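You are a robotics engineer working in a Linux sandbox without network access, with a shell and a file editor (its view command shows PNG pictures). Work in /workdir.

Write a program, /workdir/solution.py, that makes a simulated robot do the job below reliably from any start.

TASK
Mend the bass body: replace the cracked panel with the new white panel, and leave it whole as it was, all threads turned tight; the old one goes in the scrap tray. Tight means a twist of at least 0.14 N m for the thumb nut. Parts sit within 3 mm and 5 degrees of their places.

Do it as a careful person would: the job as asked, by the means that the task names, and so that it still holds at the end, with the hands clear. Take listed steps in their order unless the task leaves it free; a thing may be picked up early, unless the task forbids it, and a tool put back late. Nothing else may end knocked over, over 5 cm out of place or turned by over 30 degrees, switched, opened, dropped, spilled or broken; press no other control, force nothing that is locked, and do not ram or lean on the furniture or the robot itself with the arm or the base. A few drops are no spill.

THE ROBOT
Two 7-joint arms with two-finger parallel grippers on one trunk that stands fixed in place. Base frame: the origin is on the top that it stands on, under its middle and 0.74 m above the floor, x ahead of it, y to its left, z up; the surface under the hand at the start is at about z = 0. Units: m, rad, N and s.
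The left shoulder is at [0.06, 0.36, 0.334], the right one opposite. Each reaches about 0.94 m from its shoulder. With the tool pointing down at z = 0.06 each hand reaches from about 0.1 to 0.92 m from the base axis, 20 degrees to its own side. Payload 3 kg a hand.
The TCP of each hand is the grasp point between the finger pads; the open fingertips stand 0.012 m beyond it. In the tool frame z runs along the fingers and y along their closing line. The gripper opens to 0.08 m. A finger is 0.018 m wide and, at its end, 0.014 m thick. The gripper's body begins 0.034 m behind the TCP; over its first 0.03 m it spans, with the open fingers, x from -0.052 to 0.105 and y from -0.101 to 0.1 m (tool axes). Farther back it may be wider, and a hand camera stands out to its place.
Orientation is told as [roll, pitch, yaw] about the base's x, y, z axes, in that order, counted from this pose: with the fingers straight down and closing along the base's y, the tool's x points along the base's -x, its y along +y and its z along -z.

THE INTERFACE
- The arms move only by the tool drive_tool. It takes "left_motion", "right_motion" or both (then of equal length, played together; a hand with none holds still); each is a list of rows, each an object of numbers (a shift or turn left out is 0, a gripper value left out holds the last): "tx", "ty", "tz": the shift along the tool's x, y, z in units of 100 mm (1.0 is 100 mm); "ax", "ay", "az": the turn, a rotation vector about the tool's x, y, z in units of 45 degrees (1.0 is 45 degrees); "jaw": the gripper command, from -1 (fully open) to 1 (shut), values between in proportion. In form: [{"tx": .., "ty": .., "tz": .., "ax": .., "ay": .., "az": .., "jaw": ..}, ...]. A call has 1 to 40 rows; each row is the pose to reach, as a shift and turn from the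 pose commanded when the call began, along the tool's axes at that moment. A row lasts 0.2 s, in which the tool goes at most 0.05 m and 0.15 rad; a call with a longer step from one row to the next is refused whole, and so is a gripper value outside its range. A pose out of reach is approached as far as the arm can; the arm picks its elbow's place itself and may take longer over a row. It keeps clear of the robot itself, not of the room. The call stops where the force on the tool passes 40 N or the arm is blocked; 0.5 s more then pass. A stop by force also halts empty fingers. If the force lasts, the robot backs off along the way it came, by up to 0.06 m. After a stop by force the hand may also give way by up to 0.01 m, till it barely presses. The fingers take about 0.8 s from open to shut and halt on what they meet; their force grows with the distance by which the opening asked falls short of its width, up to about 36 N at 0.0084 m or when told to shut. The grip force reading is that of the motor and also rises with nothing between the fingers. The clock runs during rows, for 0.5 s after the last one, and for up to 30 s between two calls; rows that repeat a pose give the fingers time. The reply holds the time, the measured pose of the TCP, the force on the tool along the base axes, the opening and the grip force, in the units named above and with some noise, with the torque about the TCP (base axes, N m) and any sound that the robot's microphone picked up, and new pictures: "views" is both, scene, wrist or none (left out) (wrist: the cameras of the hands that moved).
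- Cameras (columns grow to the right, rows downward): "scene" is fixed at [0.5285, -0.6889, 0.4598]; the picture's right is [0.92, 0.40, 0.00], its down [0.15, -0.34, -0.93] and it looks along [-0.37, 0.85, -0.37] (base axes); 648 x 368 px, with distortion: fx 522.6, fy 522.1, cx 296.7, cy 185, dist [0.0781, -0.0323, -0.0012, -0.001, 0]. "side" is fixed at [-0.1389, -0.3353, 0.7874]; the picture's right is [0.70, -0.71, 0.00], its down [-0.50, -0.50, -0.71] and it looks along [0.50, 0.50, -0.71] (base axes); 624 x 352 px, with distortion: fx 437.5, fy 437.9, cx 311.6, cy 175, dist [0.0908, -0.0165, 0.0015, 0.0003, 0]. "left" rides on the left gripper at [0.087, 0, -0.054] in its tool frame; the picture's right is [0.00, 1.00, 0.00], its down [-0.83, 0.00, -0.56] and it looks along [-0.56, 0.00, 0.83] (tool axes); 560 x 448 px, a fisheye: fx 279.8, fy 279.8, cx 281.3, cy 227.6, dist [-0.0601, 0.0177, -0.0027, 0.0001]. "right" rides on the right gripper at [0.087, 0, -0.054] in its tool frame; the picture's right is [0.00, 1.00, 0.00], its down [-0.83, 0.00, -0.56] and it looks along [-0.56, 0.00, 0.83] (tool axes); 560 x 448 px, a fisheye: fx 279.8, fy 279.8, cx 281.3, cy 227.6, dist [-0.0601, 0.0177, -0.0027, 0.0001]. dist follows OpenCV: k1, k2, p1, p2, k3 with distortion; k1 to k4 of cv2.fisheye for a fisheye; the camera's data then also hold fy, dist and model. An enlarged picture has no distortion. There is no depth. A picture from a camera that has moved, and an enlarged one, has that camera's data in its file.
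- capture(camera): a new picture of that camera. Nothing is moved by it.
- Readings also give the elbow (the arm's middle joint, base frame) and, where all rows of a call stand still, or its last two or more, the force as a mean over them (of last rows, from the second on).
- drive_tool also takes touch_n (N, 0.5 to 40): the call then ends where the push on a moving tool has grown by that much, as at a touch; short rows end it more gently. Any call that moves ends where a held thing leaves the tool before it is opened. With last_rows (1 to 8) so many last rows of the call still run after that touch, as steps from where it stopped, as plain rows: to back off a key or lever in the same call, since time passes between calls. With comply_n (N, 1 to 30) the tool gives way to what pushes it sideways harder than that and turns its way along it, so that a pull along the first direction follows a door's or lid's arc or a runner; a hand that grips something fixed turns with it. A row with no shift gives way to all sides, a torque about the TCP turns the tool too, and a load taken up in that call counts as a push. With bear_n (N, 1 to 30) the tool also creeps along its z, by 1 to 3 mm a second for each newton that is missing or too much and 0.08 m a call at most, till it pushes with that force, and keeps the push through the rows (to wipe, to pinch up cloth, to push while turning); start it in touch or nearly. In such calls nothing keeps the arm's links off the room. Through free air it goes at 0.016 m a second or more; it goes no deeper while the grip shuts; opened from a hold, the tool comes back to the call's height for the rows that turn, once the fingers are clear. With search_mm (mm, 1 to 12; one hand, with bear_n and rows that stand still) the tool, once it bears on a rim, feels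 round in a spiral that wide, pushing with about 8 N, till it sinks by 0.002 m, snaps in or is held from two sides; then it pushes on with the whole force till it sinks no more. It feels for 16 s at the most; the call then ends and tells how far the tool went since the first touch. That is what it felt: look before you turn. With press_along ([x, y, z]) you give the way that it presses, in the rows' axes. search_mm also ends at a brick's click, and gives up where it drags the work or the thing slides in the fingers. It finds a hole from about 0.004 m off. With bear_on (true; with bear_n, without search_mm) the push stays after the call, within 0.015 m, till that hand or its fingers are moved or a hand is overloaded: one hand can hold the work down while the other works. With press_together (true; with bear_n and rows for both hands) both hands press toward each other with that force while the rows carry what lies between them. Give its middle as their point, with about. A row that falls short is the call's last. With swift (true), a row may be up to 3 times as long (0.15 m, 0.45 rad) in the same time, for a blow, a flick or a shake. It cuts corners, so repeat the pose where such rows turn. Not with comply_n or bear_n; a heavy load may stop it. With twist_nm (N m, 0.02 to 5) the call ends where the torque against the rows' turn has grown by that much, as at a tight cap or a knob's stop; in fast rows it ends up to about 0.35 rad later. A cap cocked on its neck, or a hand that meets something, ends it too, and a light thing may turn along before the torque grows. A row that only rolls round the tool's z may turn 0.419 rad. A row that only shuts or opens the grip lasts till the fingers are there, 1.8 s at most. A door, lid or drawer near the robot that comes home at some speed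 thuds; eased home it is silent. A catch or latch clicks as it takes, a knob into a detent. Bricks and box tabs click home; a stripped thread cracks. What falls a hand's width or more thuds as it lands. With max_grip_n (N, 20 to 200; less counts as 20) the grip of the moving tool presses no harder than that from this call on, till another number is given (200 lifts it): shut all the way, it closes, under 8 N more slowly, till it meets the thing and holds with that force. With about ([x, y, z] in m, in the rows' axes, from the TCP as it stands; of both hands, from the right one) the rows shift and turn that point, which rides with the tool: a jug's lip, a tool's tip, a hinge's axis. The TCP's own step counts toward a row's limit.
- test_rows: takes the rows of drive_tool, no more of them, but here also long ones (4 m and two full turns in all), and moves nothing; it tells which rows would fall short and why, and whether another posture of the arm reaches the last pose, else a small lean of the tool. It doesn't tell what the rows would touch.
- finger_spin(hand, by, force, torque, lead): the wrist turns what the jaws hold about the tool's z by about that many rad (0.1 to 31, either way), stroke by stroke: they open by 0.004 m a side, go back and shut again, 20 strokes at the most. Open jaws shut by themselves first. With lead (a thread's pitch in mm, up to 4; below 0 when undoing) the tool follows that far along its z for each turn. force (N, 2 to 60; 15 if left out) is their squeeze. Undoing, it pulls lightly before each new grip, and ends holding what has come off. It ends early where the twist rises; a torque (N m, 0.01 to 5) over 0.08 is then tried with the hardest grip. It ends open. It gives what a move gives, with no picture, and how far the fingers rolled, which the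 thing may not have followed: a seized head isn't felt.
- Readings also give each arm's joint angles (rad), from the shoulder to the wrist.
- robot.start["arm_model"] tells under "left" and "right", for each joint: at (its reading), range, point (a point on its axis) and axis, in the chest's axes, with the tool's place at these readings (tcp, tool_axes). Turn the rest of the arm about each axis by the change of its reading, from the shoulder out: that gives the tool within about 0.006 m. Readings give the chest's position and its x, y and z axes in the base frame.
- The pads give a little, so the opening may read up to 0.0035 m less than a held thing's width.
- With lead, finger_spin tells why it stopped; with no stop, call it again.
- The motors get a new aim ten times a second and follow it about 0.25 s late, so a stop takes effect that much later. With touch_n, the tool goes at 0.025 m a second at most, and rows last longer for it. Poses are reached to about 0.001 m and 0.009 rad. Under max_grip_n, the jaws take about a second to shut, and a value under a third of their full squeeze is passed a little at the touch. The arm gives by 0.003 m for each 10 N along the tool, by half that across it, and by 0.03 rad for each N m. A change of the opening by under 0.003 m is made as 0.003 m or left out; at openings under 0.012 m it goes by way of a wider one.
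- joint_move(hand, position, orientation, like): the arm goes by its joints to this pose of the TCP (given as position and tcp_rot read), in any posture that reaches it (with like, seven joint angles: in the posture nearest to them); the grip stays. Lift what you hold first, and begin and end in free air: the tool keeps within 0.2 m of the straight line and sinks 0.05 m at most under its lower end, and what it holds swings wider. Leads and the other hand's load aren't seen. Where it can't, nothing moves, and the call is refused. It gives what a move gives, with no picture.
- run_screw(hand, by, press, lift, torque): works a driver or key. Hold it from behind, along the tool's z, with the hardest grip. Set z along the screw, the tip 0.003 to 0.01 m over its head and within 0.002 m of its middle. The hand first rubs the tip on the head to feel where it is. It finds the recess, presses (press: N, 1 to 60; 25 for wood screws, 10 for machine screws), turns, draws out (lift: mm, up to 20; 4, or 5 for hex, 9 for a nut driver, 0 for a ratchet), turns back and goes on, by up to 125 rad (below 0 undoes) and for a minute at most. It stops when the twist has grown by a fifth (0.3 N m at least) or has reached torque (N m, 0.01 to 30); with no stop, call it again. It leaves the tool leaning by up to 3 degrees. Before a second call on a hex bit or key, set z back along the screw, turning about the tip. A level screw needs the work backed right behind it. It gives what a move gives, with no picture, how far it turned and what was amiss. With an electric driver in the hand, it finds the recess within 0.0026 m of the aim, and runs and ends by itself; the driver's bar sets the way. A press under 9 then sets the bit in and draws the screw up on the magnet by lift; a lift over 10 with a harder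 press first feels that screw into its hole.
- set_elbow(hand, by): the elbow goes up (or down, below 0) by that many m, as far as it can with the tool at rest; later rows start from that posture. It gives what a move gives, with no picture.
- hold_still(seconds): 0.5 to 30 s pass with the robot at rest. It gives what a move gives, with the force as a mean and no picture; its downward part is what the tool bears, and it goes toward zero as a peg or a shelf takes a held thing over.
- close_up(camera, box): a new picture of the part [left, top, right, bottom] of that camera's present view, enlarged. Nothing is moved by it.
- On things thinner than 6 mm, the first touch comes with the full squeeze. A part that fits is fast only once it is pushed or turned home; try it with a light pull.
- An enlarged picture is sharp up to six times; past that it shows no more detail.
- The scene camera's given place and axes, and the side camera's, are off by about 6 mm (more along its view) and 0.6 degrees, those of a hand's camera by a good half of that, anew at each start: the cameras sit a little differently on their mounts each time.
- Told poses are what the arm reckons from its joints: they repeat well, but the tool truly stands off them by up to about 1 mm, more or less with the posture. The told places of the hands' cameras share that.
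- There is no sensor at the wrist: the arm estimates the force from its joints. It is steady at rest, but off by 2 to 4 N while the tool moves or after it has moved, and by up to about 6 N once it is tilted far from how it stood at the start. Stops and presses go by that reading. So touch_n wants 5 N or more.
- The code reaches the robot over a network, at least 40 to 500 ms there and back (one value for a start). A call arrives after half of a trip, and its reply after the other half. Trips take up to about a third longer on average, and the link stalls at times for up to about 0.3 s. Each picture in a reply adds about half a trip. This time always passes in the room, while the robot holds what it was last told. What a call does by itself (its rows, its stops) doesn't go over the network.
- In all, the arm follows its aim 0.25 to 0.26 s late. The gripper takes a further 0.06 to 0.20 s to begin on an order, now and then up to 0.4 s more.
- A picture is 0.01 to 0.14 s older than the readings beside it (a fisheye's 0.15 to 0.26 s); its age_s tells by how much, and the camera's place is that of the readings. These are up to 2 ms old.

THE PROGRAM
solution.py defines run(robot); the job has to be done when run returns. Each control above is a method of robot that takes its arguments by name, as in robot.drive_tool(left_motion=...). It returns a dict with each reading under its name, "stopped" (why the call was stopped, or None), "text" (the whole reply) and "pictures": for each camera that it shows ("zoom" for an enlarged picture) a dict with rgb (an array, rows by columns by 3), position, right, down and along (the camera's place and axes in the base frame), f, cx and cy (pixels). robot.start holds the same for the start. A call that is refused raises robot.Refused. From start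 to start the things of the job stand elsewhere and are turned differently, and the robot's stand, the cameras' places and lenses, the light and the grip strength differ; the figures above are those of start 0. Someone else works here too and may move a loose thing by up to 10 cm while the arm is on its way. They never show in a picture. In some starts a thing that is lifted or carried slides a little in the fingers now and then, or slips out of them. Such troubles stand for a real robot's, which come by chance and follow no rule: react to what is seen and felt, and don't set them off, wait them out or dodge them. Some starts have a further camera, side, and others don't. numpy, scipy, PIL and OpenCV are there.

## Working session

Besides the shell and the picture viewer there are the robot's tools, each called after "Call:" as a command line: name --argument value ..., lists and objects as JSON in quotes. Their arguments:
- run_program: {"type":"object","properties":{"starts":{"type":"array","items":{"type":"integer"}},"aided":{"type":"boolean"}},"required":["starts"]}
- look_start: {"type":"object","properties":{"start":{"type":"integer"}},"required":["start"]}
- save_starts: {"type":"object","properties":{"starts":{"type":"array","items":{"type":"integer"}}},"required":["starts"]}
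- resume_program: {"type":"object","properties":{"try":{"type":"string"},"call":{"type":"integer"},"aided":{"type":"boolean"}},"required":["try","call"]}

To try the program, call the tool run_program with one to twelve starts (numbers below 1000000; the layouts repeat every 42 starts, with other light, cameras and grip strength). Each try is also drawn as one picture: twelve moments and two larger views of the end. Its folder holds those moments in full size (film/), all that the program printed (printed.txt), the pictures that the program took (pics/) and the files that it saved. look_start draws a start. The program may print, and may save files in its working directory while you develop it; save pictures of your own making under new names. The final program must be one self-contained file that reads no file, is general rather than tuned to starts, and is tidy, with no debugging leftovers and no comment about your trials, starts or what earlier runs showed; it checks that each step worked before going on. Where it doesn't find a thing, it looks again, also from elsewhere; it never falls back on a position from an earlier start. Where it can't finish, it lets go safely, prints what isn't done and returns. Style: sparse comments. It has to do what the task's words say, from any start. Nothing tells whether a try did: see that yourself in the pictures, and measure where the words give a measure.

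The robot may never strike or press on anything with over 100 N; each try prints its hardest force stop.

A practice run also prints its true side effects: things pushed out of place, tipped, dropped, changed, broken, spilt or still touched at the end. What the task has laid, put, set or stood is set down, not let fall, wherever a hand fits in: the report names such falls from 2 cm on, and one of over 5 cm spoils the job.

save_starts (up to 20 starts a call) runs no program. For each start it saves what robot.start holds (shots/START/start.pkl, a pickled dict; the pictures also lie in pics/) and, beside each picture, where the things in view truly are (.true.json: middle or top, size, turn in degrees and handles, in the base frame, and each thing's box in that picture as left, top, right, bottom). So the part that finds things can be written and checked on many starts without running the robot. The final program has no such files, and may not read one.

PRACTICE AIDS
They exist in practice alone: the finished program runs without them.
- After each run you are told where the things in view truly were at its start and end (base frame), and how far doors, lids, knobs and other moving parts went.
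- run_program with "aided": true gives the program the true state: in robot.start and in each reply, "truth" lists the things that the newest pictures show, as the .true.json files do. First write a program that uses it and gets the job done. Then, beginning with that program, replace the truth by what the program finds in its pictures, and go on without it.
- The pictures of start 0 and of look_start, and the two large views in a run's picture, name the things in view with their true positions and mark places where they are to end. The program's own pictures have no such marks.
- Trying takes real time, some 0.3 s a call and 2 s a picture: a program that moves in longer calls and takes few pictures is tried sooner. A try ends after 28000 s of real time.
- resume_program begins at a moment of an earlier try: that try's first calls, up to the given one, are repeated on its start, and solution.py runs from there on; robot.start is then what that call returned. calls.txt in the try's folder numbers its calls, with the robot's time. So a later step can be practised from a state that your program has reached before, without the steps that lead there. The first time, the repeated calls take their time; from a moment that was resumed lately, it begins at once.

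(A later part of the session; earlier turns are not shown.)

Call:
run_program --starts '[6,29,19,11]' --aided true

```text
start 6: the program ran to its end; ended at 940 s after 436 calls; force stops 0; side effects: none; picture: runs/020_start6/film.png
truly, at the start (base frame, m): white panel middle [0.273, 0.275, 0.012], turned -90.0 degrees; thumb nut middle [0.304, 0.059, 0.056], turned -90.0 degrees; dome knob middle [0.304, 0.059, 0.071], turned -90.0 degrees; thumb nut middle [0.304, 0.011, 0.056], turned -90.0 degrees; dome knob middle [0.304, 0.011, 0.071], turned -90.0 degrees; thumb nut middle [0.304, -0.037, 0.056], turned -90.0 degrees; dome knob middle [0.304, -0.037, 0.071], turned -90.0 degrees; switch tip middle [0.304, -0.085, 0.067], turned -90.0 degrees; cracked panel middle [0.304, -0.013, 0.048], turned -90.0 degrees; scrap tray top [0.395, 0.333, 0.004], turned -74.0 degrees; leaflet middle [0.627, 0.36, 0.133], turned -90.0 degrees; bass body middle [0.399, -0.09, 0.038], turned -90.0 degrees; scrap tray middle [0.395, 0.333, 0.013], turned -74.0 degrees
truly, at the end (base frame, m): white panel middle [0.303, -0.009, 0.048], turned -91.0 degrees; thumb nut middle [0.304, 0.063, 0.056], turned 97.0 degrees; dome knob middle [0.304, 0.063, 0.071], turned -91.0 degrees; thumb nut middle [0.304, 0.015, 0.056], turned 113.0 degrees; dome knob middle [0.304, 0.015, 0.071], turned -91.0 degrees; thumb nut middle [0.303, -0.033, 0.056], turned 114.0 degrees; dome knob middle [0.303, -0.033, 0.071], turned -91.0 degrees; switch tip middle [0.303, -0.081, 0.067], turned -92.0 degrees; cracked panel middle [0.396, 0.333, 0.008], turned -74.0 degrees; scrap tray top [0.395, 0.333, 0.004], turned -74.0 degrees; bass body middle [0.398, -0.087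, 0.038], turned -91.0 degrees; patch plug middle [0.341, -0.521, 0.007], turned 132.0 degrees; patch plug middle [0.299, -0.521, 0.007], turned 8.0 degrees; power plug middle [0.257, -0.528, 0.006], turned 8.0 degrees; patch lead middle [0.32, -0.638, 0.003]; power plug middle [0.215, -0.528, 0.006], turned 98.0 degrees
Done.

start 29: the program ran to its end; ended at 440 s after 225 calls; force stops 0; side effects: none; picture: runs/020_start29/film.png
truly, at the start (base frame, m): white panel middle [0.172, 0.241, 0.012], turned -96.0 degrees; thumb nut middle [0.204, 0.009, 0.056], turned -90.0 degrees; dome knob middle [0.204, 0.009, 0.071], turned -90.0 degrees; thumb nut middle [0.204, -0.039, 0.056], turned -90.0 degrees; dome knob middle [0.204, -0.039, 0.071], turned -90.0 degrees; thumb nut middle [0.204, -0.087, 0.056], turned -90.0 degrees; dome knob middle [0.204, -0.087, 0.071], turned -90.0 degrees; switch tip middle [0.204, -0.135, 0.067], turned -90.0 degrees; cracked panel middle [0.204, -0.063, 0.048], turned -90.0 degrees; scrap tray top [0.323, 0.256, 0.004], turned -98.0 degrees; leaflet middle [0.514, 0.306, 0.133], turned -92.0 degrees; bass body middle [0.299, -0.14, 0.038], turned -90.0 degrees; scrap tray middle [0.323, 0.256, 0.013], turned -98.0 degrees
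truly, at the end (base frame, m): white panel middle [0.172, 0.241, 0.012], turned -96.0 degrees; thumb nut middle [0.291, 0.031, 0.048], turned 125.0 degrees; dome knob middle [0.342, 0.031, 0.053], turned -90.0 degrees; thumb nut middle [0.291, -0.014, 0.048], turned 133.0 degrees; dome knob middle [0.391, -0.014, 0.053], turned -91.0 degrees; thumb nut middle [0.341, -0.014, 0.048], turned 124.0 degrees; dome knob middle [0.391, -0.059, 0.053], turned -90.0 degrees; switch tip middle [0.39, -0.104, 0.054], turned -90.0 degrees; cracked panel middle [0.324, 0.256, 0.008], turned -98.0 degrees; scrap tray top [0.323, 0.256, 0.004], turned -98.0 degrees; scrap tray middle [0.323, 0.256, 0.013], turned -98.0 degrees; leaflet middle [0.514, 0.306, 0.133], turned -92.0 degrees; bass body middle [0.299, -0.139, 0.038], turned -90.0 degrees
Not done: the white panel is out of reach

start 19: the program ran to its end; ended at 430 s after 213 calls; force stops 0; side effects: none; picture: runs/020_start19/film.png
truly, at the start (base frame, m): white panel middle [0.173, 0.175, 0.012], turned -90.0 degrees; thumb nut middle [0.204, -0.041, 0.056], turned -90.0 degrees; dome knob middle [0.204, -0.041, 0.071], turned -90.0 degrees; thumb nut middle [0.204, -0.089, 0.056], turned -90.0 degrees; dome knob middle [0.204, -0.089, 0.071], turned -90.0 degrees; thumb nut middle [0.204, -0.137, 0.056], turned -90.0 degrees; dome knob middle [0.204, -0.137, 0.071], turned -90.0 degrees; switch tip middle [0.204, -0.185, 0.067], turned -90.0 degrees; cracked panel middle [0.204, -0.113, 0.048], turned -90.0 degrees; scrap tray top [0.265, 0.2, 0.004], turned -90.0 degrees; leaflet middle [0.52, 0.263, 0.133], turned -93.0 degrees; bass body middle [0.299, -0.19, 0.038], turned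 -90.0 degrees; scrap tray middle [0.265, 0.2, 0.013], turned -90.0 degrees
truly, at the end (base frame, m): white panel middle [0.173, 0.175, 0.012], turned -90.0 degrees; thumb nut middle [0.289, -0.018, 0.048], turned 125.0 degrees; dome knob middle [0.34, -0.018, 0.053], turned -90.0 degrees; thumb nut middle [0.289, -0.063, 0.048], turned 125.0 degrees; dome knob middle [0.389, -0.064, 0.053], turned -90.0 degrees; thumb nut middle [0.34, -0.064, 0.048], turned 118.0 degrees; dome knob middle [0.389, -0.108, 0.053], turned -90.0 degrees; switch tip middle [0.39, -0.153, 0.054], turned -90.0 degrees; cracked panel middle [0.267, 0.201, 0.008], turned -90.0 degrees; scrap tray top [0.265, 0.2, 0.004], turned -90.0 degrees; scrap tray middle [0.265, 0.2, 0.013], turned -90.0 degrees; leaflet middle [0.52, 0.263, 0.133], turned -93.0 degrees; bass body middle [0.299, -0.19, 0.038], turned -90.0 degrees
Not done: the white panel is out of reach

start 11: the program ran to its end; ended at 531 s after 265 calls; force stops 0; side effects: none; picture: runs/020_start11/film.png
truly, at the start (base frame, m): white panel middle [0.223, 0.275, 0.012], turned -90.0 degrees; thumb nut middle [0.254, 0.059, 0.056], turned -90.0 degrees; dome knob middle [0.254, 0.059, 0.071], turned -90.0 degrees; thumb nut middle [0.254, 0.011, 0.056], turned -90.0 degrees; dome knob middle [0.254, 0.011, 0.071], turned -90.0 degrees; thumb nut middle [0.254, -0.037, 0.056], turned -90.0 degrees; dome knob middle [0.254, -0.037, 0.071], turned -90.0 degrees; switch tip middle [0.254, -0.085, 0.067], turned -90.0 degrees; cracked panel middle [0.254, -0.013, 0.048], turned -90.0 degrees; scrap tray top [0.314, 0.284, 0.004], turned -89.0 degrees; leaflet middle [0.561, 0.361, 0.133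], turned -90.0 degrees; scrap tray middle [0.314, 0.284, 0.013], turned -89.0 degrees; bass body middle [0.349, -0.09, 0.038], turned -90.0 degrees
truly, at the end (base frame, m): white panel middle [0.254, -0.01, 0.048], turned -90.0 degrees; thumb nut middle [0.254, 0.061, 0.062], turned -41.0 degrees; dome knob middle [0.389, 0.083, 0.053], turned -90.0 degrees; thumb nut middle [0.338, 0.038, 0.048], turned 126.0 degrees; dome knob middle [0.439, 0.038, 0.053], turned -90.0 degrees; thumb nut middle [0.39, 0.038, 0.048], turned 119.0 degrees; dome knob middle [0.439, -0.008, 0.053], turned -90.0 degrees; switch tip middle [0.439, -0.052, 0.054], turned -90.0 degrees; cracked panel middle [0.316, 0.285, 0.008], turned -89.0 degrees; scrap tray top [0.314, 0.284, 0.004], turned -89.0 degrees; bass body middle [0.348, -0.088, 0.038], turned -90.0 degrees; scrap tray middle [0.314, 0.284, 0.013], turned -89.0 degrees; leaflet middle [0.561, 0.361, 0.133], turned -90.0 degrees; patch plug middle [0.291, -0.521, 0.007], turned 132.0 degrees; patch plug middle [0.249, -0.521, 0.007], turned 8.0 degrees; patch lead middle [0.27, -0.638, 0.003]
Not done: the thumb nut 3 was not found
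```

```bash
cd /workdir && ls && cat build.sh && cat src/hand.py && cat src/dev.py
```

```text
__pycache__
build.sh
dev
lay.py
mont.py
pics
runs
shots
solution.py
src
start0
v
#!/bin/bash
cd /workdir
if [ "$1" = final ]; then cat src/hand.py src/view.py src/job.py | grep -v '#DEV' > solution.py
else cat src/hand.py src/dev.py src/view.py src/job.py $1 > solution.py; fi
python3 -m py_compile solution.py && python3 -m pyflakes solution.py 2>/dev/null
true
"""Mend the bass body: swap the cracked control panel for the white one.

The left hand takes off the switch tip, knobs and thumb nuts, stands them on the body and puts them back;
the right hand moves the two panels. Things are found by fitting their outlines in the hand cameras' pictures.
"""
import math

import cv2
import numpy as np
from scipy.spatial.transform import Rotation as Rot

DOWN = np.diag([-1.0, 1.0, -1.0])
UP = np.array([0.0, 0.0, 1.0])
QUARTER = math.pi / 2


class Trouble(Exception):
    """A step did not work."""


class Slipped(Trouble):
    """The held thing has left the fingers."""


def turn(vector):
    return Rot.from_rotvec(vector).as_matrix()


def spin(angle):
    return turn([0, 0, angle])


def nearest(angle, to, period=2 * math.pi):
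    return angle + period * round((to - angle) / period)


def at(p, z):
    return np.array([p[0], p[1], z])


def gap(a, b):
    return math.hypot(a[0] - b[0], a[1] - b[1])


def pose(place, yaw, lean=(0, 0)):
    """A pose of the tool: its place, its yaw (not wrapped) and its lean about the base's x and y."""
    return np.array([*place, yaw, *lean], float)


def axes_of(p):
    return turn([p[4], p[5], 0]) @ spin(p[3]) @ DOWN


def pose_of(place, axes, near):
    m = axes @ DOWN
    yaw = nearest(math.atan2(m[1, 0] - m[0, 1], m[0, 0] + m[1, 1]), near)
    return pose(place, yaw, Rot.from_matrix(m @ spin(-yaw)).as_rotvec()[:2])


def raised(p, height):
    return p + [0, 0, height, 0, 0, 0]


def row(start, end):
    axes = axes_of(start)
    shift = axes.T @ (end[:3] - start[:3]) * 10
    twist = Rot.from_matrix(axes.T @ axes_of(end)).as_rotvec() / (math.pi / 4)
    return dict(zip(('tx', 'ty', 'tz', 'ax', 'ay', 'az'), map(float, (*shift, *twist))))


def jaw(opening):
    return {'jaw': float(1 - opening / 0.04)}


class Hand:
    """One arm with its camera. aim is the pose last commanded, load the width of what it holds."""

    def __init__(self, robot, side):
        self.robot, self.side, self.reply = robot, side, robot.start
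        self.aim, self.load, self.mount = self.pose, None, np.zeros(6)

    def read(self, name):
        return np.array(self.reply[f'{self.side}_{name}'], float)

    @property
    def pose(self):
        q = self.read('joint angles')
        wound = (q[6] - q[0] - q[2]) * (1 if self.side == 'left' else -1)
        return pose_of(self.read('position'), Rot.from_euler('xyz', self.read('tcp_rot')).as_matrix() @ DOWN, wound)

    @property
    def opening(self):
        return float(self.read('opening'))

    def call(self, name, **args):
        self.reply = getattr(self.robot, name)(**args)
        trace(self, name, args)  #DEV
        return self.reply['stopped']

    def drive(self, rows, end, **args):
        """Play rows that lead to the pose end; tells whether a touch or twist that was asked for ended them."""
        start = self.aim
        stopped = self.call('drive_tool', **{f'{self.side}_motion': rows}, **args)
        short = 'out of reach' in self.reply['text']
        now, scale = self.pose, np.array([1, 1, 1, 0.1, 0.1, 0.1])
        now[3] = nearest(now[3], start[3] + (end[3] - start[3]) / 2)
        felt = bool(stopped) and 'as was asked' in stopped
        if felt:
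            way = (end - start) * scale
            end = start + (end - start) * ((now - start) * scale @ way) / (way @ way + 1e-12)
        if short or (stopped and not felt):
            self.aim = now
        else:
            self.aim = end + (0.3 * (now - end) if np.abs((now - end) * scale).max() < 0.002 else 0)
        if self.load and self.opening < self.load - 0.005:
            self.load = None
            raise Slipped('a part slipped from the fingers')
        if short or (stopped and not felt):
            raise Trouble(f'the {self.side} hand ' + ('cannot reach there' if short else 'met something'))
        return felt

    def move(self, to, step=0.035, opening=None, rest=0, touch=None, picture=False):
        """Go straight to a pose; with touch (N), tells whether it touched on the way."""
        way = to - self.aim
        n = max(1, math.ceil(np.linalg.norm(way[:3]) / step), math.ceil((abs(way[3]) + math.hypot(*way[4:])) / 0.13))
        path = [self.aim + way * i / n for i in range(1, n + 1)] + [to] * rest
        while path:
            count = max(1, sum(abs(p[3] - self.aim[3]) < 2.9 for p in path[:40]))
            part, path = path[:count], path[count:]
            rows = [{**row(self.aim, p), **({} if opening is None else jaw(opening))} for p in part]
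            args = {'touch_n': touch} if touch else {'views': 'wrist'} if picture and not path else {}
            if self.drive(rows, part[-1], **args):
                return True
        return False

    def settle(self, to, **args):
        self.move(to, rest=1, **args)
        for _ in range(2):
            if gap(self.pose, to) > 0.0008:
                self.move(to, rest=2)

    def look(self, to, **args):
        self.move(to, rest=2, picture=True, **args)
        return View(self.reply['pictures'][self.side], self.mount)

    def reaches(self, poses):
        report = self.robot.test_rows(**{f'{self.side}_motion': [row(self.aim, p) for p in poses]})
        trace_test(report)  #DEV
        return 'would fall short' not in report['text']

    def open(self, opening):
        self.load = None
        self.drive([jaw(opening)], self.aim)

    def shut(self, width):
        self.drive([jaw(0)], self.aim)
        if not -0.004 < self.opening - width < 0.002:
            raise Trouble('the grasp missed')
        self.load = width

    def roll(self, angle, sink=0.0, step=0.41, before=(), after=(), **args):
        """Turn about the tool's z (above 0 clockwise) while going along it by sink."""
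        n = max(1, math.ceil(abs(angle) / step))
        rows = [{'az': float(angle * i / n / (math.pi / 4)), 'tz': float(sink * 10 * i / n)} for i in range(1, n + 1)]
        rows = [*before, *rows, *({**rows[-1], **extra} for extra in after)]
        return self.drive(rows, self.aim - [0, 0, sink, angle, 0, 0], **args)


_LOG = open('log.txt', 'w')
_N = [0]
_T = {}
def log(*a):
    _LOG.write(' '.join(str(np.round(x, 4).tolist()) if isinstance(x, (np.ndarray, float, np.floating)) else str(x) for x in a) + '\n'); _LOG.flush()
def trace_test(r):
    _N[0] += 1; log(f'  #{_N[0]} test', r['text'][:150])
def trace(h, name, args):
    r = h.reply; _N[0] += 1
    a = {k: v for k, v in args.items() if not k.endswith('motion') and k != 'hand'}
    heard = [l[:140] for l in r['text'].split('\n') if 'heard' in l or 'short' in l]
    p = h.pose; held = ''
    ts = [t for t in r.get('truth', []) if 'centre' in t]
    if ts:
        t = min(ts, key=lambda t: np.linalg.norm(np.array(t['centre']) - p[:3] + [0, 0, 0.008]))
        if h.load: held = f"HELD {t['name']} {np.round(axes_of(p).T @ (t['centre'] - p[:3]) * 1000).astype(int).tolist()} y{t['yaw']:.0f} t{t['tilt']}"
        _T['all'] = ts
    log(f"  #{_N[0]} t{r['time_s']} {h.side[0]}", p[:3], np.round(p[3:], 3), 'F', h.read('ft_force'), 'Mz', h.read('moment')[2], 'op', h.opening, h.read('finger_force'), *a.values(), str(r['stopped'] or '')[:90], heard or '', held)
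def seen(tag, t):
    if t is None: return log('SEE', tag, None)
    ts = [k for k in _T.get('all', []) if k['name'] == t.shape.name]; e = ''
    if ts:
        k = min(ts, key=lambda k: np.linalg.norm(k['centre'] - t.place)); e = f"err {np.round((t.place - k['centre']) * 1000, 1).tolist()} true yaw {k['yaw']} tilt {k['tilt']}"
    log('SEE', tag, t.shape.name, t.place, 'yaw', round(math.degrees(t.yaw), 1), 'tilt', round(math.degrees(math.acos(min(1, t.axes[2, 2])))), 'sure', round(t.sure, 2), 'sw', round(getattr(t, 'swell', 0), 2), e)
```

```bash
cd /workdir && cat src/view.py
```

```text
# Colours are [log brightness, log red/green, log green/blue].
TEAL = np.array([4.54, -0.33, 0.10])


class Shape:
    """A convex solid about its middle, with its colour and that colour's spread."""

    def __init__(self, name, points, colour, spread):
        self.name, self.points = name, np.asarray(points, float)
        self.colour, self.spread = np.array(colour), np.array(spread)
        self.half = self.points.max(0)
        self.round = self.half[0] < 0.02

    def likeness(self, tones):
        return np.exp(-0.5 * np.sum(((tones - self.colour) / self.spread) ** 2, -1))


def turned(profile):
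    """Points of a solid of revolution from (radius, height) pairs in mm."""
    a = np.linspace(0, 2 * math.pi, 40, endpoint=False)
    return np.array([[r * math.cos(t), r * math.sin(t), z] for r, z in profile for t in a]) / 1000


def slab(length, width, height, corner):
    """Points of a box with rounded upright edges, sizes in mm."""
    ring = [[math.copysign(length / 2 - corner, math.cos(t)) + corner * math.cos(t),
             math.copysign(width / 2 - corner, math.sin(t)) + corner * math.sin(t)]
            for k in range(4) for t in k * QUARTER + np.linspace(0.001, QUARTER - 0.001, 6)]
    return np.array([[x, y, z] for x, y in ring for z in (-height / 2, height / 2)]) / 1000


POSTS = (-0.072, -0.024, 0.024, 0.072)  # along a panel; the first is the switch
HOLE = 0.0046
OLD_PANEL = Shape('cracked panel', slab(192, 42, 8, 8), [4.35, 0.25, 0.80], [0.45, 0.12, 0.16])
NEW_PANEL = Shape('white panel', slab(192, 42, 8, 8), [5.10, 0.05, 0.20], [0.35, 0.10, 0.14])
TRAY = Shape('scrap tray', slab(240, 100, 25, 10), [3.90, 1.10, 0.35], [0.60, 0.30, 0.25])
TIP = Shape('switch tip', turned([(7, -10), (6.9, 6.3), (5.8, 8), (3, 9.4), (0, 10)]), [3.96, 0.66, 1.48], [0.6, 0.18, 0.5])
KNOB = Shape('dome knob', turned([(10.7, -9), (10.5, 6.3), (7, 7.9), (0, 9)]), [3.10, 0.10, 0.20], [0.45, 0.3, 0.3])
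NUT = Shape('thumb nut', turned([(10.8, -4), (10.8, 4)]), [4.10, 0.28, 1.10], [0.9, 0.22, 0.42])


class Thing:
    """A shape at a pose, with the holes that show in it. sure is the share of its outline that the last fit found."""

    def __init__(self, shape, place, axes=None, holes=()):
        self.shape, self.place, self.holes = shape, np.array(place, float), holes
        self.axes = np.eye(3) if axes is None else np.array(axes)
        self.sure = 0.0

    @property
    def yaw(self):
        return math.atan2(self.axes[1, 0], self.axes[0, 0])

    def point(self, *local):
        return self.place + self.axes @ local

    def shifted(self, change):
        return Thing(self.shape, self.point(*change[:3]), self.axes @ turn(change[3:]), self.holes)


def tones(rgb):
    log = np.log(rgb + 4.0)
    return np.stack([log.mean(-1), log[..., 0] - log[..., 1], log[..., 1] - log[..., 2]], -1)


class View:
    """A picture of a hand camera. mount corrects its told pose: a shift and a turn in its own axes."""

    def __init__(self, picture, mount):
        self.rgb = np.asarray(picture['rgb'], np.float32)
        self.told = np.array(picture['position'], float)
        u, _, v = np.linalg.svd(np.array([picture['right'], picture['down'], picture['along']], float).T)
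        self.told_axes = u @ v
        self.focal = np.array([picture['f'], picture.get('fy', picture['f'])])
        self.centre = np.array([picture['cx'], picture['cy']])
        self.dist = picture['dist'] if picture.get('model') == 'fisheye' else None
        self.set_mount(mount)
        all_tones = tones(self.rgb[::4, ::4]).reshape(-1, 3)
        teal = all_tones[(all_tones[:, 1] < -0.18) & (all_tones[:, 0] > 3.6)]
        self.cast = np.clip(np.median(teal, 0) - TEAL, [-0.4, -0.08, -0.08], [0.4, 0.08, 0.08]) if len(teal) > 300 else 0

    def set_mount(self, mount):
        self.eye = self.told + self.told_axes @ mount[:3]
        self.axes = self.told_axes @ turn(mount[3:])

    def project(self, points):
        c = (points - self.eye) @ self.axes
        if self.dist is None:
            return self.centre + self.focal * c[..., :2] / np.maximum(c[..., 2:], 1e-6)
        r = np.hypot(c[..., 0], c[..., 1]) + 1e-12
        a = np.minimum(np.arctan2(r, c[..., 2]), 1.6)
        bent = a * np.polyval([*self.dist[::-1], 1.0], a * a)
        return self.centre + self.focal * c[..., :2] * (bent / r)[..., None]

    def shows(self, points):
        """Which points lie in the picture, and above the fingers that fill its lower part."""
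        c, pixels = (points - self.eye) @ self.axes, self.project(points)
        inside = np.all((pixels > 4) & (pixels < np.array(self.rgb.shape[1::-1]) - 5), -1)
        return inside & (c[..., 1] < 0.26 * c[..., 2]) & (c[..., 2] > 0.55 * np.linalg.norm(c, axis=-1))

    def sample(self, pixels):
        return cv2.remap(self.rgb, pixels.astype(np.float32), None, cv2.INTER_LINEAR, borderMode=cv2.BORDER_REPLICATE)

    def plan(self, middle, half, z, cell):
        """The level plane z about middle as a map: colours, places, and which cells are shown."""
        x, y = (middle[i] + np.arange(-half[i], half[i] + cell / 2, cell) for i in (0, 1))
        places = np.stack([*np.meshgrid(x, y), np.full((len(y), len(x)), z)], -1)
        return self.sample(self.project(places)), places, self.shows(places)

    def trace(self, thing, ring, count, side):
        """Points along a closed line of the thing, with their pixels and normals (outward for side 1)."""
        ring = np.vstack([ring, ring[:1]])
        way = np.r_[0, np.cumsum(np.linalg.norm(np.diff(ring, axis=0), axis=1))]
        stops = np.linspace(0, way[-1], count, endpoint=False)
        points, before, after = (np.stack([np.interp((stops + d) % way[-1], way, c) for c in ring.T], 1)
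                                 for d in (0, -0.0005, 0.0005))
        pixels, a, b = (self.project(p @ thing.axes.T + thing.place) for p in (points, before, after))
        normals = (b - a)[:, ::-1] * [1, -1]
        normals /= np.linalg.norm(normals, axis=1, keepdims=True) + 1e-9
        return points, pixels, normals * side * np.sign(np.sum(normals * (pixels - pixels.mean(0))))

    def outline(self, thing):
        """The shown points of the thing's silhouette (in its own axes), their pixels and outward normals."""
        shape = thing.shape
        rays = shape.points @ thing.axes.T + thing.place - self.eye
        ahead = np.mean(rays / np.linalg.norm(rays, axis=1, keepdims=True), 0)
        flat = rays @ np.linalg.svd(ahead[None])[2][1:].T / np.maximum(rays @ ahead, 1e-4)[:, None]
        hull = shape.points[cv2.convexHull(np.float32(flat * 1000), returnPoints=False)[:, 0]]
        lines = [self.trace(thing, hull, 70 if shape.round else 200, 1)]
        lines += [self.trace(thing, turned([(HOLE * 1000, 4)]) + [u, 0, 0], 20, -1) for u in thing.holes]
        points, pixels, normals = (np.vstack(part) for part in zip(*lines))
        clear_of_foot = points[:, 2] * thing.axes[2, 2] > -0.8 * shape.half[2]  # shadows and reflections blur it
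        keep = self.shows(points @ thing.axes.T + thing.place) & clear_of_foot
        return points[keep], pixels[keep], normals[keep]

    def edges(self, thing, reach):
        """Where the picture has the thing's edge, within reach pixels of its outline."""
        points, pixels, normals = self.outline(thing)
        if len(points) == 0:
            return points, pixels, normals, 0
        steps = np.arange(-reach - 3, reach + 3.1, 0.5)
        lines = pixels[:, None] + steps[:, None] * normals[:, None]
        along = normals[:, None, ::-1] * [1, -1]
        rgb = sum(self.sample(lines + d * along) for d in (-1, 0, 1)) / 3
        slope = np.linalg.norm(rgb[:, 8:-4] - rgb[:, 4:-8], axis=-1)
        inner, outer = (thing.shape.likeness(tones(part) - self.cast)
                        for part in ((rgb[:, :-12] + rgb[:, 2:-10]) / 2, (rgb[:, 12:] + rgb[:, 10:-2]) / 2))
        score = slope * np.sqrt(inner) * np.clip(1.2 - outer / (inner + 1e-6), 0.1, 1)
        score *= np.exp(-0.5 * (steps[6:-6] / reach) ** 2)
        rows, last = np.arange(len(points)), slope.shape[1] - 2
        best = np.clip(score.argmax(1), 1, last)
        good = score[rows, best] > 4
        for _ in range(2):
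            best = np.clip(best + np.stack([slope[rows, best + d] for d in (-1, 0, 1)]).argmax(0) - 1, 1, last)
        low, top, high = (slope[rows, best + d] for d in (-1, 0, 1))
        good &= (top >= low) & (top >= high)
        offset = steps[6:-6][best] + 0.25 * (high - low) / np.maximum(2 * top - low - high, 1e-6)
        return points[good], (pixels + offset[:, None] * normals)[good], normals[good], len(points)


# How far a pose may be off, in shift and turn along its own axes; zero holds it.
UPRIGHT = np.array([0.01, 0.01, 0, 0, 0, 0])
LEVEL = np.array([0.01, 0.01, 0, 0, 0, 0.1])
MOUNT_PLAY = np.array([0.003, 0.003, 0.003, 0.008, 0.008, 0.008])


def fit(views, things, play, mount=None, reaches=(9, 5, 3, 2)):
    """Move the things (and the camera's mount, if given) till their outlines lie on the pictures' edges."""
    play = np.vstack([np.broadcast_to(play, (len(things), 6)), MOUNT_PLAY * (mount is not None), np.full(6, 0.0)])
    play[-1, :len(things)] = 0.4
    free, change = play > 0, np.zeros_like(play)

    def posed():
        if mount is not None:
            for view in views:
                view.set_mount(mount + change[-2])
        return [thing.shifted(c) for thing, c in zip(things, change)]

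    def misses(found):
        now = posed()
        return [np.sum((view.project(points @ now[k].axes.T + now[k].place) - pixels) * normals, 1) + change[-1, k]
                for view, k, (points, pixels, normals, _) in found]

    def residuals(x, found):
        change[free] = x * play[free]
        return np.concatenate(misses(found))

    x = np.zeros(free.sum())
    for reach in reaches:
        found = [(view, k, view.edges(thing, reach)) for k, thing in enumerate(posed()) for view in views]
        miss = residuals(x, found)
        slopes = np.stack([(residuals(x + d, found) - miss) / 0.01 for d in 0.01 * np.eye(len(x))], 1)
        step = np.zeros_like(x)
        for scale in np.array([1, 0.5, 0.3, 0.2, 0.2, 0.2]) * reach:
            weighted = slopes.T / (1 + ((miss + slopes @ step) / scale) ** 2) ** 2 / (0.5 * reach) ** 2
            step = -np.linalg.solve(weighted @ slopes + np.eye(len(x)), weighted @ miss + x)
        x += step
        residuals(x, found)
    result, hits, seen = posed(), np.zeros(len(things)), np.zeros(len(things))
    for miss, (_, k, edges) in zip(misses(found), found):
        hits[k] += np.sum(np.abs(miss) < 1)
        seen[k] += edges[3]
    for k, thing in enumerate(result):
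        thing.sure = hits[k] / max(seen[k], 50)
        thing.swell = change[-1, k]  #DEV
    return result if mount is None else (result, mount + change[-2])


def search(view, shape, middle, half, z, count=1):
    """The likeliest level poses of a shape at height z about middle, best first."""
    cell = 0.0015 if shape.round else 0.003
    rgb, places, shown = view.plan(middle, np.add(half, shape.half[0] + 0.01), z, cell)
    like = np.float32(np.sqrt(shape.likeness(tones(rgb) - view.cast)) * shown)
    n = int((shape.half[0] + 0.025) / cell)
    x, y = np.meshgrid(*[np.arange(-n, n + 1) * cell] * 2)
    best, angle = np.full(like.shape, -1.0), np.zeros(like.shape)
    for yaw in [0.0] if shape.round else np.arange(0, math.pi, math.pi / 48):
        u, v = x * math.cos(yaw) + y * math.sin(yaw), y * math.cos(yaw) - x * math.sin(yaw)
        out = np.hypot(x, y) - shape.half[0] if shape.round else np.maximum(abs(u) - shape.half[0], abs(v) - shape.half[1])
        core, rim = out < 0, (out > 0.003) & (out < 0.012)
        score = cv2.filter2D(like, -1, np.float32(core / core.sum() - rim / rim.sum()), borderType=cv2.BORDER_CONSTANT)
        angle[score > best] = yaw
        best = np.maximum(best, score)
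    found = []
    for _ in range(count):
        i = np.unravel_index(best.argmax(), best.shape)
        if best[i] < 0.2:
            break
        found.append(Thing(shape, places[i], spin(angle[i])))
        found[-1].sure = best[i]
        best[np.linalg.norm(places - places[i], axis=-1) < 2 * shape.half[1]] = -1
    return found
```

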